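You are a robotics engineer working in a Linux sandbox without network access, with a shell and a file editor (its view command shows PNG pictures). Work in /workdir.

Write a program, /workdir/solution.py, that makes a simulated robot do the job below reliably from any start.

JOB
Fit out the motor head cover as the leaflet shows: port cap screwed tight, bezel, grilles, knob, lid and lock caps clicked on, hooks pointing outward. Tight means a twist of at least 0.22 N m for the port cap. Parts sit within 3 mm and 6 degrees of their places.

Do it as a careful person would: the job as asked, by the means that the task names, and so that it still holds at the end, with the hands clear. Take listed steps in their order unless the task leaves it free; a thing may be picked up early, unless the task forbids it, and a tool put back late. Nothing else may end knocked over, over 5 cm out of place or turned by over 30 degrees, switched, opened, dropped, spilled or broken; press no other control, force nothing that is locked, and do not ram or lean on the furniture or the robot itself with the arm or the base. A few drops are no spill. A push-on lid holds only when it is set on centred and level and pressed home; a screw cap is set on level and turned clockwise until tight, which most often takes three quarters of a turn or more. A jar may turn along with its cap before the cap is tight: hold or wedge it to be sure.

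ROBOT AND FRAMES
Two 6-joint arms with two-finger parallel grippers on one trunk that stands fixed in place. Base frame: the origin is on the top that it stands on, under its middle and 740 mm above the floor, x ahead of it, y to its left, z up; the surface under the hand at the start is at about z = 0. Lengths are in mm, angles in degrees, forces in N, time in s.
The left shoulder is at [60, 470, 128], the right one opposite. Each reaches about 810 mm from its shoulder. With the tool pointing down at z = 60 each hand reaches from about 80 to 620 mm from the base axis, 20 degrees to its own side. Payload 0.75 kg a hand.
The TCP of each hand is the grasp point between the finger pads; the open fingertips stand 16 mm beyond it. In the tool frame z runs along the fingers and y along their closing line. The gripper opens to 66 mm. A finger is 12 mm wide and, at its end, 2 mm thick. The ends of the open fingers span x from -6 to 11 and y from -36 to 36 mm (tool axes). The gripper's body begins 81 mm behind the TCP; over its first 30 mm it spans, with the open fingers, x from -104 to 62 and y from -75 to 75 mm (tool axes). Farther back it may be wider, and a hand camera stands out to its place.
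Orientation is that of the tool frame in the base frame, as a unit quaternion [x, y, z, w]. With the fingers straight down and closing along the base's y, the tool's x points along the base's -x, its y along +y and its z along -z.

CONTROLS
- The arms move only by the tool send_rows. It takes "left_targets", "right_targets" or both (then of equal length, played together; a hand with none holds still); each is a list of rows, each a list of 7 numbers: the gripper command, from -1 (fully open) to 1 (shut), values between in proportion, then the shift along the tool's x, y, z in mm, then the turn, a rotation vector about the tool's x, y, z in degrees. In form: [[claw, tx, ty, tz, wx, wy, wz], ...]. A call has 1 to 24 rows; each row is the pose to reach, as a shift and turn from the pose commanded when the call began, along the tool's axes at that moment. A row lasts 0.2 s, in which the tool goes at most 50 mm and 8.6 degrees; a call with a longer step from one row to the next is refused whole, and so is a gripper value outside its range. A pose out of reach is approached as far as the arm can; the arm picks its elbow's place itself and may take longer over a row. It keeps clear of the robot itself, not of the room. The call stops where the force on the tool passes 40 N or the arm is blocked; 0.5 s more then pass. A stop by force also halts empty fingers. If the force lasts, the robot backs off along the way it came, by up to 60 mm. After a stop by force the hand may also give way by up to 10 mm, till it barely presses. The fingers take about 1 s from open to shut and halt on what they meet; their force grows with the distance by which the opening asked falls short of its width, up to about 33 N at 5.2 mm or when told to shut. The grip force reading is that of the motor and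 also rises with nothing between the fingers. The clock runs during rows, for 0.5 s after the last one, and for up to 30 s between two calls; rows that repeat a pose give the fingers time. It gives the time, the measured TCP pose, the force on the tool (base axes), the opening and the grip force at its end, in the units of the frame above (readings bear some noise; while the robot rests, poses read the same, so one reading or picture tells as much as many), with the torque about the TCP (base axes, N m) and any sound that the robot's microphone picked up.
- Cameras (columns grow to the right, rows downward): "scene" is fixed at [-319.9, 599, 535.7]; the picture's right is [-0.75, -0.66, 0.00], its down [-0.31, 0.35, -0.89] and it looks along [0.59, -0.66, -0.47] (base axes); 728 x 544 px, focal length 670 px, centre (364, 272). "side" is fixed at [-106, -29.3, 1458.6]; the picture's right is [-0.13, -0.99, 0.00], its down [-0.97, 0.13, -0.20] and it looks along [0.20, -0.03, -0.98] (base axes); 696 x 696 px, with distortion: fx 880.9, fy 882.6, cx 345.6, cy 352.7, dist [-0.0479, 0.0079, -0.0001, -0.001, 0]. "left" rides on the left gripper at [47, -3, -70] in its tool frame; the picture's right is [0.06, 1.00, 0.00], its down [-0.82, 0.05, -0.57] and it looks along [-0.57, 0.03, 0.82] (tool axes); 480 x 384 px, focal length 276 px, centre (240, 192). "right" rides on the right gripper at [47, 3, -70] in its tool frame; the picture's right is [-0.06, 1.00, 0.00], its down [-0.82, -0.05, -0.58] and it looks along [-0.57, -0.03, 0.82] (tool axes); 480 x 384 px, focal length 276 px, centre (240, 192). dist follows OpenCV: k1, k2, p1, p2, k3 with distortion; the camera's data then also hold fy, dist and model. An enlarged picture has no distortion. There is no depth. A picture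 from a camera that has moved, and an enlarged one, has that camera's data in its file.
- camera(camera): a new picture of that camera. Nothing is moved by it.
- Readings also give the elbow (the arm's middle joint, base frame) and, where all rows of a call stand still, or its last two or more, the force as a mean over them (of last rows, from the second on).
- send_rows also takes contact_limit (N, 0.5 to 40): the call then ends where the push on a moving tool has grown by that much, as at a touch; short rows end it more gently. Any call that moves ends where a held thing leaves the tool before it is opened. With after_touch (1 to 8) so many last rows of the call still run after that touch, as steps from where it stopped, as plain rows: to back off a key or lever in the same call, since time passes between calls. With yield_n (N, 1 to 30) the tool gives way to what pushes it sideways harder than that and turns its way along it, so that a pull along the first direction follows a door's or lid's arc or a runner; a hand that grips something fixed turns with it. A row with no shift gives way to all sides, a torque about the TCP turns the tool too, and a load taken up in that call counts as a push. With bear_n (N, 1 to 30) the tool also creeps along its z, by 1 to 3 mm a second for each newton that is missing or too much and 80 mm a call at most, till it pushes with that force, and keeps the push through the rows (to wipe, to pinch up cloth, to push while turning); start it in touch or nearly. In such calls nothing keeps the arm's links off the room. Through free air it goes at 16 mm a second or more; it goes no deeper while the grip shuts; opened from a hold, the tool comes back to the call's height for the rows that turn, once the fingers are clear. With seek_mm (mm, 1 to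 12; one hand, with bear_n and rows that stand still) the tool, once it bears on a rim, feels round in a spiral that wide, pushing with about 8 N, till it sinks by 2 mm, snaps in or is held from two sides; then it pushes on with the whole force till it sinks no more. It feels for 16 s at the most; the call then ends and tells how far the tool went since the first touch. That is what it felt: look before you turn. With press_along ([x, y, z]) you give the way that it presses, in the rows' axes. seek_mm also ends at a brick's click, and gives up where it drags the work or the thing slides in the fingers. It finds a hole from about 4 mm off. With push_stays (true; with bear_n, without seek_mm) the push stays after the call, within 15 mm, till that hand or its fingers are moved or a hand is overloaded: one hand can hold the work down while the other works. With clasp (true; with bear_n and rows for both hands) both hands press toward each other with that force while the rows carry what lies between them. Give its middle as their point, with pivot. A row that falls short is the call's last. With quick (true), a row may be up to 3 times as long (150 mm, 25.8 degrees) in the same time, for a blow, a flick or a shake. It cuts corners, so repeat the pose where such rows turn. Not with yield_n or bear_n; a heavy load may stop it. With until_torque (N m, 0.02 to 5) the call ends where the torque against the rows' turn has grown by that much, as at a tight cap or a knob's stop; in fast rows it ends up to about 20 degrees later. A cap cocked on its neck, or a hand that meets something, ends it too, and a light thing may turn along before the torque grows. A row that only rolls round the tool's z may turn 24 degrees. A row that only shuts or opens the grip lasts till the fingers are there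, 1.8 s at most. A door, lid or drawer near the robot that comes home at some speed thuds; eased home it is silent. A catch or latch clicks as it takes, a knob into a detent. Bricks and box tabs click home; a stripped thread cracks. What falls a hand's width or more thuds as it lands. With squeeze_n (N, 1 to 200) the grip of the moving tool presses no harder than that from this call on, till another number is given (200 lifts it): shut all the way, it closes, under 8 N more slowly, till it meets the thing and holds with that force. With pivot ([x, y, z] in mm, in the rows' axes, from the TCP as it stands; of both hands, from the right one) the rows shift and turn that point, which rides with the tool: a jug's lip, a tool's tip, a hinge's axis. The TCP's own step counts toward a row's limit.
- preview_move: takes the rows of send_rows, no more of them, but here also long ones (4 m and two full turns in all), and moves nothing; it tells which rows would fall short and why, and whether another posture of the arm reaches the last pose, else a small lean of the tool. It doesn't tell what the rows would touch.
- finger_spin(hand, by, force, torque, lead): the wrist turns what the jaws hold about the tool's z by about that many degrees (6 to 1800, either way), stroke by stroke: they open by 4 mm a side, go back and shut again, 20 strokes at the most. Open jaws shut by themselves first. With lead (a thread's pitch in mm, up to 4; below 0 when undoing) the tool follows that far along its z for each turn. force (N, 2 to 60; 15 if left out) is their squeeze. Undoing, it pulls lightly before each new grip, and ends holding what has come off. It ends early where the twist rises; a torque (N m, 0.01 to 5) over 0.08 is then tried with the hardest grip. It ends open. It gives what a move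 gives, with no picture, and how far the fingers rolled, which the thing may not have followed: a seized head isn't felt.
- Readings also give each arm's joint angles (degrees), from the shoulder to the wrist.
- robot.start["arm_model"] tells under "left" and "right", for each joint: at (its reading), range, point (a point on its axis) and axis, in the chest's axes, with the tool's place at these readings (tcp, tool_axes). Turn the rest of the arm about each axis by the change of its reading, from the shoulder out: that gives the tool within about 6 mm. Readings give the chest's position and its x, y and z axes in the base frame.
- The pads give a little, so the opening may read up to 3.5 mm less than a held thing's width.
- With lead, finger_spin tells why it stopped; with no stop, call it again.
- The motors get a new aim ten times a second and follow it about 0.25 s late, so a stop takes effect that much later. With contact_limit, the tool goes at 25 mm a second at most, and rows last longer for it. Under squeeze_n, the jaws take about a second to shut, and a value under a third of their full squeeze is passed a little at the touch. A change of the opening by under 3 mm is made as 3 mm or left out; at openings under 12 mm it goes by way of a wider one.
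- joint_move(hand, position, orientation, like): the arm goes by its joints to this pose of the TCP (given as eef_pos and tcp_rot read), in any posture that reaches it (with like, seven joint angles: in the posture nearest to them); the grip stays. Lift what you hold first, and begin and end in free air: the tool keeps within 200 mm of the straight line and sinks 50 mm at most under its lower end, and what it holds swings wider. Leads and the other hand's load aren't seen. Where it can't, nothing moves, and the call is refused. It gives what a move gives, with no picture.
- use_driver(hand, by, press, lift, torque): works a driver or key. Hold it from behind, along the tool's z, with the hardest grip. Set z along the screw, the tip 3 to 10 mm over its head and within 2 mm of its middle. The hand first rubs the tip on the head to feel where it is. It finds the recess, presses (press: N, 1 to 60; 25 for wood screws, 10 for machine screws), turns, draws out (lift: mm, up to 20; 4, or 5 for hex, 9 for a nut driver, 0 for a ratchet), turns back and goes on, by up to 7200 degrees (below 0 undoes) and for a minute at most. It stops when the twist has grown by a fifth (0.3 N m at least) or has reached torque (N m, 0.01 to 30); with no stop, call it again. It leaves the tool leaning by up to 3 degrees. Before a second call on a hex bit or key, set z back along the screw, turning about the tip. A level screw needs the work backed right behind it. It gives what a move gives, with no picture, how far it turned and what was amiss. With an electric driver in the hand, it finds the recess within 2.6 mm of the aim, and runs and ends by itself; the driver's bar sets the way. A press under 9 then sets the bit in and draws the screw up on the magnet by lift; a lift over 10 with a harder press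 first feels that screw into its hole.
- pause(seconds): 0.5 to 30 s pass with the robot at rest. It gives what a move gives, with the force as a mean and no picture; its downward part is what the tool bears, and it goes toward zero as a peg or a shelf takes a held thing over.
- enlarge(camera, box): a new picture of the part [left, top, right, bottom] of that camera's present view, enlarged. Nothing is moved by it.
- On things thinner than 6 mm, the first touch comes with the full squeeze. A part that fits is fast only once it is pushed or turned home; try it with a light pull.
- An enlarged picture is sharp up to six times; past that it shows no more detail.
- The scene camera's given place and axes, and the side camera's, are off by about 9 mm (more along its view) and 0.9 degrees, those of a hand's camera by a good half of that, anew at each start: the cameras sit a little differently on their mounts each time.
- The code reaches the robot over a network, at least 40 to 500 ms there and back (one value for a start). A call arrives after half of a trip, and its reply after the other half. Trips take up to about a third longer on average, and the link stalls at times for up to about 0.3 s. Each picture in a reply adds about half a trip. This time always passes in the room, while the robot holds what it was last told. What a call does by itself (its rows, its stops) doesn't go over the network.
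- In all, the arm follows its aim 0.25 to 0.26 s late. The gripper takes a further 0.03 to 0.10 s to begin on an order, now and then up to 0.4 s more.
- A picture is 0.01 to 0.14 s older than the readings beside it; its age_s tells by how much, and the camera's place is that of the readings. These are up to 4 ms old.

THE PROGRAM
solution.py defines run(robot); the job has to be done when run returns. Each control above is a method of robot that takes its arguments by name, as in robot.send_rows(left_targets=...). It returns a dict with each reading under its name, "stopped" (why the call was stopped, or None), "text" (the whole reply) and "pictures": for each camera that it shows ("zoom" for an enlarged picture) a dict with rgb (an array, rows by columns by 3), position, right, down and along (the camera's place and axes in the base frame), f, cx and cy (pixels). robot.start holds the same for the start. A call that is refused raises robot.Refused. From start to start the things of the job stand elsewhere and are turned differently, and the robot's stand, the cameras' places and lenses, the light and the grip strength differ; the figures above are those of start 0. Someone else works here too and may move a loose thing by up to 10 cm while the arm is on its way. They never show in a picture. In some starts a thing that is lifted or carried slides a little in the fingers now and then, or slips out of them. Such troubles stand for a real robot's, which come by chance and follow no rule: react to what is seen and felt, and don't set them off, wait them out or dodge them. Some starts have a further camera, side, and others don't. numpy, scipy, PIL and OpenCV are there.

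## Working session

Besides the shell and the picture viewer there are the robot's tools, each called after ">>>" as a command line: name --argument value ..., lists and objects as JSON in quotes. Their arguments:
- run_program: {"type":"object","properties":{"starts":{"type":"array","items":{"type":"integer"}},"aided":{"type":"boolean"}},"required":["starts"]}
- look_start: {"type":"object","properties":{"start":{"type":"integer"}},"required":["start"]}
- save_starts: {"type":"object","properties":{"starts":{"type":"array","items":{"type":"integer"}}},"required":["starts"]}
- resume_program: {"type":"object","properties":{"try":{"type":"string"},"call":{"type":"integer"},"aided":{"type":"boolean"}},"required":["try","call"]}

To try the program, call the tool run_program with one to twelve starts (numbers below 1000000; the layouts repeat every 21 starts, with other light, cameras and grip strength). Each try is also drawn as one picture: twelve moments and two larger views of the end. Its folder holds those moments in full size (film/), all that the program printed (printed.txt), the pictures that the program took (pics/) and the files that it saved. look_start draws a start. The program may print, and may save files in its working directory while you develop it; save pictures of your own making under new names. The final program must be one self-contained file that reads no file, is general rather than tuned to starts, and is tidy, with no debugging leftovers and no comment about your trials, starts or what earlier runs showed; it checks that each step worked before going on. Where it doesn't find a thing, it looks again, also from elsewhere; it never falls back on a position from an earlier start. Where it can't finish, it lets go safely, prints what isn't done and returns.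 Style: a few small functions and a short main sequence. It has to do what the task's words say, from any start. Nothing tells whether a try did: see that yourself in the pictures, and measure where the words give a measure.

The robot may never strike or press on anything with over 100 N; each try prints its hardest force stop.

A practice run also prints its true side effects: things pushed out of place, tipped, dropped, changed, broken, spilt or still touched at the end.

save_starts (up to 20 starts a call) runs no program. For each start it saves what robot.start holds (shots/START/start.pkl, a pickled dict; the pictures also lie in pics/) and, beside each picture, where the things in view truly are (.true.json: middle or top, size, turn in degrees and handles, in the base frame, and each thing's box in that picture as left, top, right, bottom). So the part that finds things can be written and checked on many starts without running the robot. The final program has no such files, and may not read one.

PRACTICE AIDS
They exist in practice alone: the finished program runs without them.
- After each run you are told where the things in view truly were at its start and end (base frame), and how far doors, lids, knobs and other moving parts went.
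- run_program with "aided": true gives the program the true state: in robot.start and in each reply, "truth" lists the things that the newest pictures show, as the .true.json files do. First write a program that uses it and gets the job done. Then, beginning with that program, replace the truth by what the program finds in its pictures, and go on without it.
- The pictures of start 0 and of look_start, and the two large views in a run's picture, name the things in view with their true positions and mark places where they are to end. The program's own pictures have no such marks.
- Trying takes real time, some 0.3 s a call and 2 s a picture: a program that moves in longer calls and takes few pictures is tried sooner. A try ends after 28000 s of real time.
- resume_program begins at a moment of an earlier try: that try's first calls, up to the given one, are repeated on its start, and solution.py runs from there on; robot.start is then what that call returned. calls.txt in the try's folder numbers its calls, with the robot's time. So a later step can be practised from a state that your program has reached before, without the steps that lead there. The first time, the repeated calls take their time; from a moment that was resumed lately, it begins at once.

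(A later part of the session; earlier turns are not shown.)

```bash
cd /workdir && cat src/c_vision.py src/d_arm.py
```

```text
# ---------------------------------------------------------------- fitting shapes to pictures

class Picture:
    def __init__(self, data):
        self.f, self.centre = data['f'], np.array([data['cx'], data['cy']]) - 0.5
        self.pose = shift(*data['position'])
        self.pose[:3, :3] = Rotation.from_matrix(np.c_[data['right'], data['down'], data['along']]).as_matrix()
        self.rgb = cv2.GaussianBlur(np.asarray(data['rgb'], 'f4'), (0, 0), 0.7)
        self.tone = 100 * np.log(self.rgb + 40)
        self.size = np.array(self.rgb.shape[1::-1])

    def project(self, points):
        """Pixels of points given in the camera's frame."""
        return self.centre + self.f * points[..., :2] / np.maximum(points[..., 2:], 1.)

    def shows(self, pixels, border=3):
        return ((pixels > border) & (pixels < self.size - 1 - border)).all(-1)

    def silhouette(self, bodies, margin=0):
        """The pixels covered by shapes at poses in the camera's frame."""
        mask = np.zeros(self.size[::-1], 'u1')
        for points in (apply(pose, corners) for shape, pose, *_ in bodies for corners in shape.hulls):
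            if (points[:, 2] > 15).sum() > 2:
                cv2.fillConvexPoly(mask, cv2.convexHull(self.project(points).clip(-2e4, 2e4).round().astype('i4')), 1)
        return cv2.dilate(mask, np.ones((2 * margin + 1,) * 2)) > 0

    def paint(self):
        """The colour of each pixel, from PLAIN to BLUE."""
        hue, purity, value = cv2.split(cv2.cvtColor((self.rgb / self.white).astype('f4'), cv2.COLOR_RGB2HSV))
        colour = np.array([RED, YELLOW, GREEN, BLUE, RED])[np.digitize(hue, (24, 90, 175, 280))]
        return np.where((purity > .3) & (purity * value > .12), colour, np.where(value < .55, DARK, PLAIN))

    def grain(self):
        """The edges as vectors at twice their normal's angle, 0 to 1 long."""
        down, across = np.gradient(self.tone, axis=(0, 1))
        doubled = ((across + 1j * down) ** 2).mean(2)
        doubled /= np.abs(doubled) + 16
        return np.dstack([doubled.real, doubled.imag]).astype('f4')

    def edges_near(self, pixels, normals, widths, reach, keep=6):
        """Offsets and strengths (0 to 1) of the clearest steps or bright rims across each pixel."""
        steps = np.arange(-reach - 8, reach + 9, dtype=float)
        line = pixels[:, None] + steps[:, None] * normals[:, None]
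        aside = 1.5 * normals[:, None, ::-1] * [1, -1]
        before, middle, after = (sample(self.tone, line + k * aside) for k in (-1, 0, 1))
        slope = np.gradient((before + middle + after) / 3, axis=1)
        signal = np.sqrt(3 * slope.var(2) + slope.mean(2) ** 2)
        skew = np.sqrt(((after - before) ** 2).mean(2)) / 3
        rims = np.nonzero(widths > 0)[0]
        if len(rims):
            rise = np.ascontiguousarray(slope[rims].mean(2))
            grid = np.stack(np.meshgrid(np.arange(len(steps)), np.arange(len(rims))), -1)
            half = np.clip(widths[rims] / 2, 1.2, 7)[:, None, None] * [1, 0]
            signal[rims] = np.sqrt(sample(rise, grid - half).clip(0) * (-sample(rise, grid + half)).clip(0))
        low, peak, high = signal[:, 7:-9], signal[:, 8:-8], signal[:, 9:-7]
        clear = (peak - 1.5 * skew[:, 8:-8] - 0.3).clip(0) * ((peak > low) & (peak >= high))
        offsets = steps[8:-8] + ((high - low) / (2 * np.maximum(2 * peak - low - high, 1e-6))).clip(-.5, .5)
        best = np.argsort(-clear, axis=1)[:, :keep]
        clear = np.take_along_axis(clear, best, 1)
        return np.take_along_axis(offsets, best, 1).astype('f4'), (clear / (clear + 2.5)).astype('f4')


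def sample(image, pixels):
    return cv2.remap(image, np.asarray(pixels, 'f4'), None, cv2.INTER_LINEAR, borderMode=cv2.BORDER_REPLICATE)


def in_view(picture, points, blockers):
    """Which points of the camera's frame lie in the picture and behind none of the (shape, pose, margin) blockers."""
    seen = picture.shows(picture.project(points)) & (points[:, 2] > 15)
    for shape, pose, margin in blockers:
        back = inv(pose)
        seen[seen] = ~shape.hides(apply(back, points[seen]), back[:3, 3], margin)
    return seen


def trace(picture, shape, pose, blockers, most=500):
    """A shape's visible edge points: pixels, normals, widths, and how they move across with a motion of the shape."""
    points, along, widths = shape.outline(inv(pose)[:3, 3], 2.5 / picture.f)
    seen = np.nonzero(picture.shows(picture.project(apply(pose, points))))[0]
    seen = seen[::len(seen) // (2 * most) + 1]
    seen = seen[in_view(picture, apply(pose, points[seen]), blockers)]
    seen = seen[np.linspace(0, len(seen) - 1, min(most, len(seen))).astype(int)]
    points, spots = points[seen], apply(pose, points[seen])
    across = np.cross(spots, along[seen] @ pose[:3, :3].T)
    across /= np.maximum(norm(across[:, :2], axis=1), 1e-9)[:, None]
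    pull = across @ pose[:3, :3] * (picture.f / spots[:, 2:])
    slopes = np.c_[pull, np.radians(np.cross(points, pull))]
    return picture.project(spots), across[:, :2], widths[seen] * norm(pull, axis=1), slopes


@dataclass
class Fit:
    pose: np.ndarray
    score: float = 0.       # the share of the visible edges that the picture bears out
    count: int = 0          # how many edge points were visible
    spread: np.ndarray = field(default_factory=lambda: 1e4 * np.eye(6))


def match(slopes, offsets, strengths, guesses, origin, blurs):
    """Slides each guess toward the edges near it; gives the best one, its score and its information matrix."""
    slopes, unit = slopes.astype('f4'), np.eye(slopes.shape[1])
    worth = min(1., 60 / len(slopes))
    for blur in blurs:
        gaps = offsets - (guesses.astype('f4') @ slopes.T)[..., None]
        belief = strengths * np.exp(gaps * gaps * np.float32(-0.5 / blur ** 2))
        total = belief.sum(2) + 1e-9
        weight = total / (total + 0.25) * (worth / (0.6 * blur) ** 2)
        information = (slopes.T * weight[:, None]) @ slopes + unit
        push = (weight * (belief * gaps).sum(2) / total) @ slopes - (guesses + origin)
        guesses = guesses + np.linalg.solve(information, push[..., None])[..., 0]
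    scores = belief.max(2).mean(1)
    best = np.argmax(scores - 0.003 * ((guesses + origin) ** 2).sum(1))
    return guesses[best], float(scores[best]), information[best]


def fit(views, shape, pose, motions, tries=40, nearer=(0, 0, 0)):
    """Refines a shape's pose in views (pictures with their blockers); motions (see doubt) tell how far it may be off.

    Blur may make it seem nearer than it is, or farther, by about the shift given.
    """
    motions = np.c_[motions, np.r_[nearer, 0, 0, 0]]
    found, moved = Fit(pose), np.zeros(motions.shape[1])
    for stage in range(3):
        traces = [(picture, *trace(picture, shape, inv(picture.pose) @ found.pose, blockers, (160, 260, 500)[stage]))
                  for picture, blockers in views]
        slopes = np.vstack([np.zeros((0, 6)), *(points[-1] for points in traces)]) @ motions
        if len(slopes) < 12:
            return Fit(pose)
        scatter = np.sqrt((slopes ** 2).sum(1).mean()) + 1e-6
        wide = (min(scatter, 18.), min(scatter, 2.5), 0.)[stage]
        guesses = np.random.default_rng(stage).normal(size=((tries, tries // 2 + 1, 1)[stage], len(moved)))
        if stage == 1:
            guesses = guesses @ np.linalg.cholesky(np.linalg.inv(information)).T
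        guesses *= wide / (np.sqrt(((guesses @ slopes.T) ** 2).mean()) + 1e-9)
        guesses[0] = 0
        blurs = np.geomspace(*((max(wide / 2, 1.5), 1.2, 10), (1.3, 0.8, 6), (0.9, 0.7, 6))[stage])
        edges = [picture.edges_near(pixels, normals, widths, int(2.5 * wide) + 4, (6, 4, 3)[stage])
                 for picture, pixels, normals, widths, _ in traces if len(pixels)]
        step, score, information = match(slopes, *map(np.vstack, zip(*edges)), guesses, moved, blurs)
        moved = moved + step
        found = Fit(found.pose @ screw(motions @ step), score, len(slopes),
                    motions @ np.linalg.solve(information, motions.T))
    found.pose = found.pose @ shift(*-moved[-1] * motions[:3, -1])
    return found


def screw(motion):
    """The pose that a steady motion (shift and turn at once) leads to."""
    pose = to_pose(motion)
    pose[:3, 3] = to_pose(motion / 2)[:3, :3] @ motion[:3]
    return pose


# ---------------------------------------------------------------- the arms

DOWN = np.diag([-1., 1., -1., 1.])
TIP = np.array([3.85, 0., 16.])                         # between the fingers' ends, in the tool's frame
AXES = 2, 1, 1, 2, 1, 2
LIMITS = np.array([[-165, -95, 22, -150, -45, -168], [165, 66, 170, 150, 122, 168]])
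STIFFNESS = np.array([2000, 3800, 3800, 800, 1300, 450])  # N mm for each degree that a joint is off its aim
PLAY = np.array([.36, .15, .45, .12, .05, .25])         # how far friction keeps a joint behind its aim
DRAG = np.array([0, .5, 0, 0, 0, 0])                    # and how much farther for each degree that it sags
WEIGHTS = np.array([[0, 0, 0], [1030, 0, 3200], [0, 0, 2080], [0, 0, 0], [0, 0, 0], [-100, 0, 450]])  # N mm, link by link
MOUNTS = {'left': to_pose([47.38, -2.8, -70.3, -28.07, -26.46, 83.61]),
          'right': to_pose([47.38, 2.8, -70.3, -26.89, -28.53, 90.23])}


class Trouble(Exception):
    """Something did not go as planned."""


def links(q):
    """The frames of the joints in the shoulder's frame; the last is the tool's."""
    return list(itertools.accumulate((
        turn('z', q[0]), turn('y', q[1]), shift(60, 0, 300) @ turn('y', q[2]), turn('z', q[3]),
        shift(z=300) @ turn('y', q[4]), turn('z', q[5]) @ shift(z=199.75)), np.matmul))


def solve_joints(tool, stretch=1.):
    """The joint angles, elbow up, for a pose in the shoulder's frame; as near as may be where it is too far."""
    wrist, upper, crook = apply(tool, [0, 0, -199.75]), np.hypot(300, 60), np.arctan2(60, 300)
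    bend = np.arccos(np.clip((wrist @ wrist - upper ** 2 - 300 ** 2) / (600 * upper), -1, stretch))
    pitch = np.arctan2(np.hypot(*wrist[:2]), wrist[2]) - np.arctan2(300 * np.sin(bend), upper + 300 * np.cos(bend))
    q = np.degrees([np.arctan2(wrist[1], wrist[0]), pitch - crook, bend + crook])
    rest = turn('y', -q[1] - q[2]) @ turn('z', -q[0]) @ tool
    spins = np.degrees([np.arctan2(rest[1, 2], rest[0, 2]), np.arctan2(rest[2, 1], -rest[2, 0])])
    if abs(spins[0]) > 150:
        return np.array([*q, wrap(spins[0] + 180), -tilt_of(rest), wrap(spins[1] + 180)])
    return np.array([*q, spins[0], tilt_of(rest), spins[1]])


def give(q, lift=0., point=TIP):
    """How far the joints yield to their weight and to a force that lifts a point of the tool."""
    frames = np.array(links(q))
    weights = np.cumsum((frames[:, :3, :3] @ WEIGHTS[:, :, None])[::-1, :, 0], 0)[::-1]
    torques = np.cross(weights, [0, 0, -1]) + np.cross(apply(frames[-1], point) - frames[:, :3, 3], [0, 0, lift])
    return (torques * frames[range(6), :3, AXES]).sum(1) / STIFFNESS


def pointing(tip, heading, lean=0., roll=0.):
    """The tool's pose with the fingers' ends at tip, its camera looking toward the heading, the wrist leaning back."""
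    return shift(*tip) @ turn('z', heading) @ turn('y', -lean) @ turn('x', roll) @ DOWN @ shift(*-TIP)


class Arm:
    def __init__(self, robot, hand):
        self.robot, self.hand, self.side = robot, hand, 1 if hand == 'left' else -1
        self.shoulder = shift(60, 470 * self.side, 128)
        self.model = Calibration(self.shoulder, MOUNTS[hand])
        self.claw, self.clicked, self.hold, self.mishaps = -1., False, None, []
        self.view, self.white = Picture(robot.start['pictures'][hand]), np.full(3, 200.)
        self.bias = robot.start[hand + '_eef_pos'] - (self.view.pose @ inv(MOUNTS[hand]))[:3, 3]
        self.read(robot.start)
        self.aim = self.q

    def call(self, control, **arguments):
        try:
            return getattr(self.robot, control)(**arguments)
        except self.robot.Refused as refusal:
            raise Trouble(str(refusal)) from refusal

    def read(self, reply):
        """Takes in the readings; the tool's place refines the joints' angles, which are given more coarsely."""
        q = np.delete(reply[self.hand + '_joint angles'], 2) * np.where(np.equal(AXES, 2), -self.side, 1)
        frames = self.shoulder @ np.array(links(q))
        slopes = np.radians(np.cross(frames[range(6), :3, AXES], frames[-1, :3, 3] - frames[:, :3, 3]))
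        self.q = q + np.linalg.pinv(slopes.T) @ (reply[self.hand + '_eef_pos'] - self.bias - frames[-1, :3, 3])
        self.opening, self.reply = reply[self.hand + '_opening'], reply
        for sound in re.findall('snap|click|pop', str(reply.get('heard'))):
            self.clicked = sound != 'pop'

    @property
    def tool(self):
        return self.model.tool(self.q)

    def joints(self, pose):
        return solve_joints(inv(self.model.base) @ pose, .965) - self.model.offsets

    def reaches(self, pose):
        q = self.joints(pose)
        return (q > LIMITS[0]).all() and (q < LIMITS[1]).all() and q[2] + self.model.offsets[2] > 27 and abs(q[4]) > 12

    def bearing(self, point):
        way = point[:2] - self.model.base[:2, 3]
        return np.degrees(np.arctan2(way[1], way[0]))

    def sighting(self, spot, distance, heading, lean, roll=0.):
        """The tool's pose with a spot well in the camera's view; the heading counts from the way the arm reaches."""
        tool = pointing([0, 0, 0], self.bearing(spot) + heading, lean, roll)
        return shift(*spot - apply(tool @ self.model.mount, [0, -.15 * distance, distance])) @ tool

    def reset(self, q):
        """Moves by the joints, after which the commanded pose is known exactly."""
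        pose = self.shoulder @ links(q)[-1]
        self.read(self.call('joint_move', hand=self.hand, position=(pose[:3, 3] + self.bias).tolist(),
                            orientation=Rotation.from_matrix(pose[:3, :3]).as_quat().tolist()))
        self.aim = q

    def send(self, aims, **options):
        """Plays joint aims, one a row, with rows put between those that lie too far apart."""
        steps = []
        for before, after in zip([self.aim, *aims], aims):
            step = to_vector(inv(links(before)[-1]) @ links(after)[-1])
            count = int(max(norm(step[:3]) / 44, norm(step[3:]) / 7.6)) + 1
            steps += list(np.linspace(before, after, count + 1)[1:])
        for first in range(0, len(steps), 24):
            batch, back = steps[first:first + 24], inv(links(self.aim)[-1])
            rows = [[self.claw, *to_vector(back @ links(q)[-1]).round(4).tolist()] for q in batch]
            self.read(self.call('send_rows', **{self.hand + '_targets': rows}, **options))
            self.aim = batch[-1]
            if self.reply['stopped'] or 'out of reach' in self.reply['text']:
                self.aim, reason = self.q, self.reply['stopped'] or 'a move fell short'
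                self.reset(self.aim_for(self.q))
                raise Trouble(reason)

    def line(self, start, end, step=12.):
        """The joints along a straight line."""
        way = to_vector(inv(start) @ end)
        count = int(max(norm(way[:3]) / step, norm(way[3:]) / 5)) + 1
        return [self.joints(start @ to_pose(way * (k + 1) / count)) for k in range(count)]

    def swing(self, start, end):
        """The joints along an even turn of all of them, eased at both ends."""
        first, last = self.joints(start), self.joints(end)
        poses = [links(q)[-1] for q in np.linspace(first, last, 6)]
        steps = np.array([to_vector(inv(a) @ b) for a, b in zip(poses, poses[1:])])
        count = int(5 * max(norm(steps[:, :3], axis=1).max() / 40, norm(steps[:, 3:], axis=1).max() / 7)) + 2
        pace = np.r_[.5, np.ones(count - 2), .5]
        return list(first + np.outer(np.cumsum(pace) / pace.sum(), last - first))

    def follow(self, path, force=0., point=TIP):
        """Makes the joints follow a path in spite of their weight and friction."""
        self.send([self.aim_for(q, q - before, force, point) for before, q in zip([self.q, *path], path)])

    def steer(self, pose, point, q):
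        """Joints that put a point of the tool where a pose has it, while waist and elbow, which stick, stay as in q."""
        q, free = q.copy(), [1, 3, 4, 5]
        for _ in range(3):
            frames = self.model.base @ np.array(links(q + self.model.offsets))
            axes, spot = frames[range(6), :3, AXES], apply(frames[-1], point)
            slopes = np.c_[np.radians(np.cross(axes, spot - frames[:, :3, 3])), axes[:, 2]]
            q[free] += np.linalg.solve(slopes[free].T, np.r_[apply(pose, point) - spot, yaw_of(pose @ inv(frames[-1]))])
        return q

    def poise(self, pose, point, height):
        """Stops at a height over a pose, with waist and elbow already where that pose needs them."""
        q = self.steer(shift(z=height) @ pose, point, self.joints(pose))
        self.bear([*np.linspace(self.q, q, 5)[1:], q])

    def bear(self, path, force=0., point=TIP):
        """Takes short steps away from where the joints stand; with no step and no force the arm goes slack."""
        self.send([self.aim_for(q, q - self.q, force, point) for q in path])

    def sink(self, pose, point, beyond=0.):
        """Comes down exactly from poise to a pose, or beyond it; gives how far above it the point ends."""
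        heights = [*np.arange(self.above(pose, point) - 1.5, -beyond, -2), -beyond, -beyond]
        self.bear([self.steer(shift(z=height) @ pose, point, self.q) for height in heights])
        return self.above(pose, point)

    def above(self, pose, point):
        return apply(self.tool, point)[2] - apply(pose, point)[2]

    def aim_for(self, q, move=0., force=0., point=TIP):
        """The aim that gets the joints to these angles on a move, with a point of the tool bearing down with a force."""
        sag, bend = give(q + self.model.offsets), give(q + self.model.offsets, force, point)
        return q - bend + (PLAY + DRAG * np.abs(sag)) * np.tanh((move + sag - bend) / .1)

    def set_opening(self, opening):
        self.claw = float(np.clip(1 - opening / 33, -1, 1))

    def grip(self, opening, **options):
        self.set_opening(opening)
        self.send([self.aim], **options)

    def look(self, window=None):
        if window is None:
            reply = self.call('camera', camera=self.hand)
        else:
            reply = self.call('enlarge', camera=self.hand, box=[int(edge) for edge in window])
        picture = Picture(next(iter(reply['pictures'].values())))
        picture.q = self.q = solve_joints(inv(self.shoulder) @ picture.pose @ inv(MOUNTS[self.hand]))
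        picture.pose, picture.opening = self.model.camera(self.q), round(self.opening, 1)
        picture.fingers, picture.white = (fingers(picture.opening), inv(self.model.mount), 1.), self.white
        return picture


class Calibration:
    """Where an arm's tool and camera truly are: the shoulder's pose, the joints' offsets and the camera's mount."""

    def __init__(self, base, mount, mount_doubt=np.zeros((6, 6))):
        self.first, self.sights, self.values, self.spread = (base, mount, mount_doubt), [], np.zeros(17), np.eye(17)
        self.base, self.offsets, self.mount = self.unpack(self.values)

    def unpack(self, values):
        base, mount, mount_doubt = self.first
        return (base @ to_pose(values[:6] * [25, 25, 3, .6, .6, 6]), np.r_[0, 2.5 * values[6:11]],
                mount @ to_pose(mount_doubt @ values[11:]))

    def tool(self, q):
        return self.base @ links(q + self.offsets)[-1]

    def camera(self, q, values=None):
        base, offsets, mount = self.unpack(self.values if values is None else values)
        return base @ links(q + offsets)[-1] @ mount

    def slopes(self, q):
        """How the world seems to move, seen from a posture, with each value."""
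        camera = self.camera(q)
        return np.array([to_vector(camera @ inv(self.camera(q, self.values + step))) for step in np.eye(17) * 1e-3]).T * 1e3

    def doubt(self, q):
        slopes = self.slopes(q)
        return np.linalg.cholesky(slopes @ self.spread @ slopes.T + np.diag([.5, .5, .5, .03, .03, .03]))

    def learn(self, picture, found):
        """Takes in a fit of the cover."""
        floor = doubt([.15] * 3 + [.07] * 3, self.tool(picture.q))
        whiten = np.linalg.inv(np.linalg.cholesky(found.spread + floor @ floor.T))
        self.sights.append((picture.q, inv(picture.pose) @ found.pose, whiten))
        for _ in range(3 if len(self.sights) < 6 else 1):
            information, push = np.eye(17), -self.values
            for q, seen, whiten in self.sights:
                gap, slopes = whiten @ to_vector(self.camera(q) @ seen), whiten @ self.slopes(q)
                weight = 1 if len(self.sights) < 10 else 1 / max(1, norm(gap) / 4)
                information, push = information + weight * slopes.T @ slopes, push + weight * gap @ slopes
            self.spread = np.linalg.inv(information)
            self.values = self.values + self.spread @ push
        self.base, self.offsets, self.mount = self.unpack(self.values)
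```

```bash
cd /workdir && cat src/e_world.py src/f_calibrate.py src/g_find.py
```

```text
# ---------------------------------------------------------------- moving among things

@dataclass(eq=False)
class Thing:
    kind: Kind
    pose: np.ndarray
    fitted: object = None   # the seat that it is in
    score: float = 0.       # how well it matched when it was found

    @property
    def middle(self):
        return apply(self.pose, [0, 0, self.kind.height / 2])

    @property
    def top(self):
        return apply(self.pose, self.kind.shape.corners)[:, 2].max()


@functools.lru_cache
def hand_balls(opening):
    """The hand as balls (x, y, z, radius) in the tool's frame."""
    balls = [(0, y, -108, 28) for y in range(-50, 51, 25)] + [(0, 0, -150, 38), (0, 0, -200, 38)]
    balls += [(-100, 0, -85, 6), (-78, 0, -108, 30), (-45, 0, -108, 28), (35, 0, -110, 28), (50, 0, -84, 18)]
    for z in (16, 11, 5, -2, -10, -20, -30, -45, -60, -75):
        x0, x1, y0, y1 = (np.interp(z, (-47, -30, 16), edge) for edge in
                          ((-25, -17.1, -1.2), (31, 18.7, 8.9), (5.5, 4.2, 0), (24, 19.5, 2)))
        balls += [(x, side * (y + opening / 2), z, 0)
                  for x in np.linspace(x0, x1, 4) for y in (y0, y1) for side in (1, -1)]
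    return np.array(balls, float)


class World:
    """What is known of the things on the bench."""

    def __init__(self):
        self.things, self.cover = [], np.eye(4)
        self.falls = {}     # where a part of each kind last slipped out of the fingers
        self.fixtures = {'cover': (COVER_BODY, np.eye(4)), 'leaflet': (UNSEEN_LEAFLET, np.eye(4))}

    def bodies(self, but=None):
        return [*self.fixtures.values(), (COVER, self.cover),
                *((thing.kind.shape, thing.pose) for thing in self.things if thing is not but)]

    def loose(self, kind):
        return [thing for thing in self.things if thing.kind is kind and not thing.fitted]

    def missing(self, kind):
        return sum(thing.kind is kind for thing in self.things) < PARTS.count(kind)

    def clearance(self, points, radii=0., but=None):
        return min((shape.distance(apply(inv(pose), points), 70.) - radii).min() for shape, pose in self.bodies(but))

    def hand_clearance(self, tool, opening, but=None):
        balls = hand_balls(round(opening))
        points, radii = apply(tool, balls[:, :3]), balls[:, 3]
        return min(self.clearance(points, radii, but), 2 * (points[:, 2] - radii).min())

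    def outline(self, eye, spacing):
        """The outline of the cover with what is fitted to it, as of one shape."""
        bodies = [(COVER, self.cover), *((thing.kind.shape, thing.pose) for thing in self.things if thing.fitted)]
        outlines = [(pose, *shape.outline(apply(inv(pose), eye), spacing)) for shape, pose in bodies]
        points, along, widths = map(np.concatenate, zip(*((apply(pose, points), along @ pose[:3, :3].T, widths)
                                                          for pose, points, along, widths in outlines)))
        seen = ~np.any([shape.hides(apply(inv(pose), points), apply(inv(pose), eye)) for shape, pose in bodies], 0)
        return points[seen], along[seen], widths[seen]

    def move_cover(self, motion):
        self.cover = motion @ self.cover
        for thing in self.things:
            if thing.fitted:
                thing.pose = motion @ thing.pose


def raised(pose, height):
    return shift(z=max(0., height - apply(pose, TIP)[2])) @ pose


def route(arm, world, goal, opening, load=None, grasp=None, margin=12.):
    """The lowest path, straight up, across and straight down, on which the hand and its load keep clear."""
    start, best = arm.tool, (-np.inf, [])
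    for height in range(int(min(apply(start, TIP)[2], apply(goal, TIP)[2])), 330, 15):
        first, last = raised(start, height), raised(goal, height)
        across, room = arm.swing(first, last), np.inf
        for q in np.linspace(arm.joints(first), across[-1], 2 * len(across) + 1):
            tool = arm.model.tool(q)
            room = min(room, world.hand_clearance(tool, opening, load), apply(tool, TIP)[2])
            if load:
                points = apply(tool @ inv(grasp), load.kind.shape.corners)
                room = min(room, world.clearance(points, 0, load), points[:, 2].min())
            if room < min(best[0], margin):
                break
        if room > best[0] + 1 or room >= margin:
            best = room, arm.line(start, first, 20)[:-1] + [arm.joints(first)] + across + arm.line(last, goal, 20)
        if room >= margin:
            break
    return best[1]


# ---------------------------------------------------------------- finding out where the hands truly are

def fit_mount(pictures, mount):
    """The camera's pose in the tool's frame and the doubt left in it, from pictures of the fingers."""
    motions = doubt([2.5, 3, 4.3, .4, .4, .4], mount)
    pose, moved = inv(mount), np.zeros(6)
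    for reach, tries, blurs in (50, 150, (9, 1.5)), (8, 1, (2, 1)), (5, 1, (1.2, .8)):
        parts = []
        for picture in pictures:
            pixels, normals, widths, slopes = trace(picture, fingers(picture.opening), pose, (), 90)
            offsets, strengths = picture.edges_near(pixels, normals, widths, reach)
            parts.append((slopes @ motions, offsets, strengths ** 3))
        guesses = np.random.default_rng(0).normal(size=(tries, 6)) * (np.arange(tries) > 0)[:, None]
        step, score, information = match(*map(np.vstack, zip(*parts)), guesses, moved, np.geomspace(*blurs, 14))
        pose, moved = pose @ screw(motions @ step), moved + step
    left = np.diag([2.5, 3, 4.3, .4, .4, .4]) @ np.linalg.cholesky(np.linalg.inv(information))
    return inv(pose), 1.5 * left, score


def bench_colour(picture):
    light = picture.rgb.mean(2)
    return np.median(picture.rgb[(light >= np.percentile(light, 50)) & (light <= np.percentile(light, 85))], 0)


def dark_disc(picture):
    """The middle of the dark round patch on the bench that is most like the cover, with the robot's base as the world."""
    grid = np.stack(np.meshgrid(np.arange(-100, 750, 5.), np.arange(-500, 500, 5.), [DECK - 12], indexing='ij'), -1)[:, :, 0]
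    points = apply(inv(picture.pose), grid.reshape(-1, 3))
    seen = in_view(picture, points, [picture.fingers]).reshape(grid.shape[:2])
    tone = sample(picture.tone, picture.project(points).reshape(*grid.shape[:2], 2)).max(2)
    dark = np.tanh((np.percentile(tone[seen], 75) - 25 - tone) / 15) * seen
    radius = np.hypot(*np.mgrid[-200:201:5, -200:201:5])
    votes = cv2.filter2D(dark, -1, 1. * (radius < 145) - (np.abs(radius - 180) < 20), borderType=cv2.BORDER_CONSTANT)
    votes[norm(grid[..., :2] - [320, 0], axis=2) > 260] = -np.inf
    return grid.reshape(-1, 3)[votes.argmax(), :2]


def fit_cover(picture, guesses, motions, enough=.5):
    """The best fit of the cover from a run of guesses, ending early at one that is good enough."""
    best, view = Fit(np.eye(4)), [(picture, [picture.fingers])]
    for guess in guesses:
        found = fit(view, COVER, guess, motions, 80)
        while found.score > best.score + .01:
            best, found = found, fit(view, COVER, found.pose, motions * .7, 80)
        if best.score > enough:
            break
    return best


def polar(arm, bearing, radius, height, lean):
    """A pose of the tool by its place round the shoulder; a positive bearing leads toward the other arm."""
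    return arm.model.base @ turn('z', -arm.side * bearing) @ pointing([radius, 0, height - 128], 0, lean)


def calibrate_mount(arm):
    for bearing in (5, 25, 45):
        arm.follow(arm.swing(arm.tool, polar(arm, bearing, 270, 200, -25)))
        pictures = []
        for opening in (6, 30, 66):
            arm.grip(opening)
            pictures.append(arm.look())
        mount, mount_doubt, score = fit_mount(pictures, MOUNTS[arm.hand])
        if score > .35:
            arm.model, arm.white = Calibration(arm.shoulder, mount, mount_doubt), bench_colour(pictures[-1])
            return
    raise Trouble('the fingers cannot be made out in the hand camera')


def find_cover(arm):
    """Puts the arm's model into the cover's frame."""
    scatter = np.random.default_rng(0).normal(size=(90, 3)) * np.linspace([8, 8, 8], [30, 30, 25], 90)
    for bearing, radius in (60, 330), (48, 330), (72, 300), (60, 240):
        arm.follow(arm.swing(arm.tool, polar(arm, bearing, radius, 260, -5)))
        picture = arm.look()
        middle = shift(*dark_disc(picture))
        found = fit_cover(picture, (middle @ shift(x, y) @ turn('z', yaw) for x, y, yaw in scatter),
                          doubt([8, 8, 8, 2, 2, 5], shift(z=DECK)))
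        if found.score > .4:
            level = shift(*found.pose[:2, 3]) @ turn('z', yaw_of(found.pose))
            arm.model = Calibration(inv(level) @ arm.shoulder, *arm.model.first[1:])
            arm.model.learn(picture, found)
            return
    raise Trouble('the cover was not found')


def sight_cover(arm, picture):
    """Improves the arm's model by what a picture shows of the cover."""
    found = fit([(picture, [picture.fingers])], COVER, np.eye(4), arm.model.doubt(picture.q), 120)
    note(f'  [{picture.n}] cover {found.score:.2f} n={found.count}', to_vector(found.pose))
    if found.score > .42 and found.count > 150:
        arm.model.learn(picture, found)


def calibrate_joints(arm, world):
    """Looks at the cover from the postures that tell most about the joints' offsets."""
    random, views = np.random.default_rng(1), []
    for x, y, distance, heading, lean, roll in random.uniform(*np.array([[-70, -70, 170, -75, -25, -25],
                                                                         [70, 70, 280, 75, 30, 25]]), (3000, 6)):
        tool = shift(x, y) @ arm.sighting(np.array([0, 0, DECK]), distance, heading, lean, roll)
        if len(views) < 120 and arm.reaches(tool) and apply(tool, TIP)[2] > 130 and world.hand_clearance(tool, 66) > 30:
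            views.append((tool, np.linalg.solve(doubt([.2] * 3 + [.1] * 3, tool), arm.model.slopes(arm.joints(tool)))))
    for _ in range(min(16, len(views))):
        gains = [np.linalg.slogdet(np.eye(6) + slopes @ arm.model.spread @ slopes.T)[1] for _, slopes in views]
        tool, _ = views.pop(np.argsort(gains)[-1 if len(arm.model.sights) > 1 else len(gains) // 8])
        arm.follow(route(arm, world, tool, 66, margin=25))
        sight_cover(arm, arm.look())
        if len(arm.model.sights) == 9:
            return
    raise Trouble('the cover could not be measured')


def calibrate(arm, world):
    find_cover(arm)
    for refine in (True, False):
        stand = shift(*arm.model.base[:2, 3]) @ turn('z', yaw_of(arm.model.base))
        world.fixtures[arm.hand] = ARM_BASE, stand
        world.fixtures['pole'] = POLE, stand @ shift(*-arm.shoulder[:2, 3])
        if refine:
            calibrate_joints(arm, world)


# ---------------------------------------------------------------- finding the things

def find_leaflet(pictures):
    """The pose of the leaflet's stand, from the dark drawings of the cover on it."""
    drawings = [(163, 42), (82, 42), (-19, 52), (-142, 47), (163, 219), (-79, 219), (-160, 219)]
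    drawings += [(u, 131) for u in (163, 82, 0, -81, -161)]
    dark = [(u + du, v + dv) for u, v in drawings for du, dv in ((-26, 0), (26, 0), (0, -22), (0, 22))]
    light = [(u + du, v - 30) for u, v in drawings for du in (-33, 33)] + [(u, v) for u in (-208, 208) for v in (42, 131)]
    marks = apply(turn('y', 28), [(0, u, v) for u, v in dark + light])
    signs = np.r_[-np.ones(len(dark)), np.ones(len(light))]
    best, steps = np.array([250., 0., 0.]), np.array([10., 10., 3.])
    for counts in (10, 22, 10), (3, 3, 3):
        guesses = best + steps * (np.indices(2 * np.array(counts) + 1).reshape(3, -1).T - counts)
        points = np.array([apply(shift(x, y) @ turn('z', yaw), marks) for x, y, yaw in guesses])
        votes = 0
        for picture in pictures:
            shade = np.tanh(((picture.rgb / picture.white).min(2) - .65) / .1) * ~picture.silhouette([picture.fingers], 2)
            shade = np.pad(cv2.GaussianBlur(shade, (0, 0), 2)[1:-1, 1:-1], 1).astype('f4')
            votes = votes + sample(shade, picture.project(apply(inv(picture.pose), points))) @ signs
        best, steps = guesses[np.argmax(votes)], steps / 3
    return shift(*best[:2]) @ turn('z', best[2])


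def blockers_in(picture, world, but=None):
    back = inv(picture.pose)
    return [picture.fingers] + [(shape, back @ pose, 0.) for shape, pose in world.bodies(but)]


def on_level(picture, pixels, height):
    """Where the rays through pixels meet a level plane."""
    rays = np.c_[(pixels - picture.centre) / picture.f, np.ones(len(pixels))] @ picture.pose[:3, :3].T
    return picture.pose[:3, 3] + rays * ((height - picture.pose[2, 3]) / np.minimum(rays[:, 2:], -1e-3))


def patches(picture, paint, blockers):
    """The pixels of each patch of this colour, or of edges for PLAIN, that belongs to nothing known."""
    free = ~picture.silhouette(blockers, 3)
    busy = free & (picture.paint == paint) & ((paint != PLAIN) | (norm(picture.grain, axis=2) > .45))
    busy = cv2.morphologyEx(busy.astype('u1'), cv2.MORPH_CLOSE, np.ones((5, 5)))
    for contour in cv2.findContours(busy, cv2.RETR_EXTERNAL, cv2.CHAIN_APPROX_SIMPLE)[0]:
        hull = cv2.convexHull(contour)
        if cv2.contourArea(hull) > 40:
            pixels = np.argwhere(free & cv2.dilate(cv2.fillConvexPoly(0 * busy, hull, 1), np.ones((11, 11))))[:, ::-1]
            tiles = (pixels // 120) @ [1, 9] * (len(pixels) > 12000 and paint in (PLAIN, DARK))
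            yield from (pixels[tiles == tile] for tile in np.unique(tiles))


def likeness(picture, kind, pose):
    """How well the colours agree with a part at this pose, from 0 to 1."""
    mask = picture.silhouette([(kind.shape, inv(picture.pose) @ pose)]) & ~picture.silhouette([picture.fingers])
    return min(1., (picture.paint[mask] == kind.paint).sum() / (kind.share * mask.sum() + 1))


def slide(picture, kind, pixels, rest):
    """For each turn of a part that rests in some way, the score and pose with its middle at the best of the pixels."""
    middle = [0, 0, kind.height / 2]
    spot = on_level(picture, pixels.mean(0)[None], apply(rest, middle)[2])[0]
    scale = picture.f / apply(inv(picture.pose), spot)[2]
    painted = (picture.paint[pixels[:, 1], pixels[:, 0]] == kind.paint).sum() / scale ** 2
    expected = (.7 if tilt_of(rest) < 45 else .25) * kind.share * kind.width * kind.radius
    if norm(spot - picture.pose[:3, 3]) > 460 or painted < expected or (norm(spot[:2]) < 150) != (spot[2] > DECK):
        return
    blur = max(1., kind.radius * scale / 14)
    grain = cv2.GaussianBlur(picture.grain, (0, 0), blur) * max(1, blur / 1.5)
    pixels = pixels[((pixels - pixels[0]) % round(1.4 * blur) == 0).all(1)]
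    for yaw in np.arange(0, 360 if abs(rest[2, 2]) < .5 else kind.period or 1, 15 if kind.radius < 50 else 10):
        pose = inv(picture.pose) @ shift(*spot[:2]) @ turn('z', yaw) @ rest
        points, along, _ = kind.shape.outline(inv(pose)[:3, 3], kind.radius * scale / 6 / picture.f)
        across = np.cross(apply(pose, points), along @ pose[:3, :3].T)
        angles = 2 * np.arctan2(across[:, 1], across[:, 0])
        template = picture.project(apply(pose, points)) - picture.project(apply(pose, middle))
        scores = np.tensordot(sample(grain, pixels[:, None] + template), np.c_[np.cos(angles), np.sin(angles)])
        place = on_level(picture, pixels[[scores.argmax()]], spot[2])[0]
        yield scores.max() / len(angles), shift(*place[:2]) @ turn('z', yaw) @ rest


def guesses_in(picture, world, kind, fallen):
    """Scored poses at which a picture may show a part: standing on the bench or, if fallen, anyhow and on the cover too."""
    rests, known = [np.eye(4)], blockers_in(picture, world)
    if fallen:
        sides = [('x', 0), ('x', 180), ('x', 90), ('y', 90), ('x', -90), ('y', -90)][:3 + int(kind.period // 120)]
        rests = [shift(z=level) @ kind.resting(turn(*side)) for side in sides for level in (0, DECK + 7)]
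        known = [body for body in known if body[0] not in (COVER, COVER_BODY)]
    for pixels, rest in itertools.product(patches(picture, kind.paint, known), rests):
        for score, pose in sorted(slide(picture, kind, pixels, rest), key=lambda guess: -guess[0])[:3]:
            yield score * likeness(picture, kind, pose), pose, picture


def measure(pictures, world, thing, slack, frame=None, guess=None):
    """Fits a thing with a slack about a frame of its own, or else a level one; the score includes the colours."""
    kind, pose = thing.kind, thing.pose if guess is None else guess
    if frame is None:
        frame = inv(pose) @ shift(*apply(pose, [0, 0, kind.height / 2]))
    nearer = (apply(inv(pose), pictures[0].pose[:3, 3]) - [0, 0, kind.height * .7]) * .15 / kind.radius
    views = [(picture, blockers_in(picture, world, thing)) for picture in pictures]
    found = fit(views, kind.shape, pose, doubt(slack, frame), 60, nearer * (len(pictures) == 1))
    found.score *= max(likeness(picture, kind, found.pose) for picture in pictures)
    return found


def settle(pictures, world, thing):
    """The best fit of a thing near its pose, sought from several places since rows of slats or ribs mislead."""
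    found = Fit(thing.pose)
    steps = apply(turn('z', yaw_of(thing.pose)), [(x, y, 0) for x in (0, -11, 11) for y in (0, -11, 11)])
    for _ in range(3):
        start = found.pose
        found = max((measure(pictures, world, thing, lying(3, 6), guess=shift(*step) @ start) for step in steps),
                    key=lambda fit: fit.score)
        if norm((found.pose - start)[:3, 3]) < 5:
            break
    return found


def lying(distance, angle):
    """The slack of a thing that stays on what it stands on."""
    return [distance, distance, .7, .2, .2, angle]


def view_of(picture, world, thing):
    """How good a picture's view of a thing is: the share of it that shows, less for a far one."""
    pose = inv(picture.pose) @ thing.pose
    shown = in_view(picture, apply(pose, thing.kind.shape.corners), blockers_in(picture, world, thing)).mean()
    return shown * min(1., 330 / norm(pose[:3, 3]))


def judge(pictures, world, thing, fallen):
    """Scores a supposed thing by the best views of it, and gives these."""
    views = sorted(((view_of(picture, world, thing), picture) for picture in pictures), key=lambda view: -view[0])
    weights = {picture: view for view, picture in views[:4 if fallen else 3] if view > (.4 if fallen else .6)}
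    slacks = [lying(thing.kind.radius / 8, 6)] * round(thing.kind.radius / 45)
    slacks += [[distance] * 3 + [angle] * 3 for distance, angle in ((6, 15), (3, 10), (1, 4)) if fallen]
    for slack in slacks if weights else ():
        thing.pose = measure(list(weights), world, thing, slack).pose
    scores = [measure([picture], world, thing, lying(1 if fallen else 4, 3)).score for picture in weights]
    thing.score = np.dot(scores, list(weights.values())) / (sum(weights.values()) + (.4 if fallen else .1))
    return list(weights)


def find(world, kind, pictures, fallen=False):
    """The likeliest part of a kind, besides those known, that the pictures show."""
    guesses = [guess for picture in pictures for guess in guesses_in(picture, world, kind, fallen)]
    best, views, tried = Thing(kind, np.eye(4)), [], []
    for _, pose, picture in sorted(guesses, key=lambda guess: -guess[0]):
        taken = not fallen and world.clearance(apply(pose, [[0, 0, 8]])) < .3 * kind.width
        if taken or len(tried) == (40 if fallen else 6) or any(alike(kind, pose, other, 12, 20) for other in tried):
            continue
        tried.append(pose)
        thing = Thing(kind, measure([picture], world, Thing(kind, pose), lying(2, 6)).pose)
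        seen = judge(pictures, world, thing, fallen)
        twice = any(other.kind is kind and norm(other.middle - thing.middle) < 12 for other in world.things)
        if thing.score > best.score and not twice:
            best, views = thing, seen
    if views:
        best.pose = settle(views, world, best).pose
    return best


def alike(kind, pose, other, distance, angle):
    """Whether two poses of a part are the same within these bounds."""
    gap = inv(pose) @ other
    return norm(gap[:3, 3]) < distance and max(tilt_of(gap), abs(wrap(yaw_of(gap), kind.period or 1e-3))) < angle


def park(arms, world, but=None):
    for arm in arms:
        rest = polar(arm, 5, 270, 200, -25)
        if arm is not but and norm((arm.tool - rest)[:3, 3]) > 40:
            arm.follow(route(arm, world, rest, 66, margin=25))


def look_round(arm, world, aside=0):
    """Pictures of all of the bench on the arm's side; the last one is toward the leaflet."""
    views = [polar(arm, bearing - aside, radius + 3 * aside, 220, -15) for bearing, radius in
             ((68, 350), (92, 310), (100, 170), (60, 170), (20, 170), (-15, 180), (-3, 370), (22, 380), (45, 380))]
    arm.set_opening(66)
    arm.follow(route(arm, world, views[0], 66, margin=25))
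    pictures = [arm.look()]
    for view in *views[1:], pointing([40, 130 * arm.side, 230], -35 * arm.side, 5):
        arm.follow(arm.swing(arm.tool, view))
        pictures.append(arm.look())
    return pictures


def look_at(arms, world, spot):
    """Close pictures of a spot from several sides, taken by the nearer arm."""
    arm, pictures = min(arms, key=lambda arm: norm(spot[:2] - arm.model.base[:2, 3])), []
    park(arms, world, but=arm)
    arm.set_opening(66)
    for heading in (-120, -40, 40, 120):
        views = (arm.sighting(spot, distance, heading * share, lean)
                 for share in (1, .7) for distance in (185, 235) for lean in (10, 0, -15, -30))
        view = next((view for view in views if awkwardness(arm, view) < 30 and world.hand_clearance(view, 66) > 25), None)
        if view is not None:
            arm.follow(route(arm, world, view, 66, margin=25))
            pictures.append(arm.look())
    return pictures


def take_stock(world, pictures):
    """Adds the missing parts that the pictures show standing on the bench."""
    for kind in PARTS:
        if world.missing(kind):
            thing = find(world, kind, pictures)
            note(f'   found {kind.name} {thing.score:.2f}', thing.pose[:3, 3]) if thing.score < .35 or len(pictures) < 19 else 0
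            world.things += [thing] * int(thing.score > .24)


def find_fallen(arms, world, kind, spot):
    """Adds a fallen part if close pictures show it near a spot."""
    for _ in range(3):
        thing = find(world, kind, look_at(arms, world, spot), True)
        note(f'   [{arms[0].robot.n}] fallen {kind.name} {thing.score:.2f}', thing.middle, thing.pose[2, :3])
        if thing.score < .15 or norm(thing.middle - spot) < 35:
            break
        spot = thing.middle
    world.things += [thing] * int(thing.score > .27)


def search(arms, world, kind):
    """The loose parts of a kind; where one is missing, the arms look for it: where it fell, then all round."""
    if kind in world.falls and world.missing(kind):
        find_fallen(arms, world, kind, world.falls[kind])
    for aside in (0, 10):
        pictures = []
        for arm in sorted(arms, key=lambda arm: norm(arm.tool[:2, 3])):
            if world.missing(kind):
                park(arms, world, but=arm)
                pictures += look_round(arm, world, aside)
                if kind not in world.falls:
                    take_stock(world, pictures)
        if world.missing(kind):
            find_fallen(arms, world, kind, find(world, kind, pictures, True).middle)
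    return world.loose(kind)


def survey(arms, world):
    pictures = []
    for arm in arms:
        arm.reset(arm.joints(shift(z=20) @ arm.tool))
        calibrate_mount(arm)
    for arm in arms:
        calibrate(arm, world)
        pictures += look_round(arm, world)
        park([arm], world)
    world.fixtures['leaflet'] = LEAFLET, find_leaflet(pictures[9::10])
    take_stock(world, pictures)
    for kind in PARTS:
        search(arms, world, kind)
```

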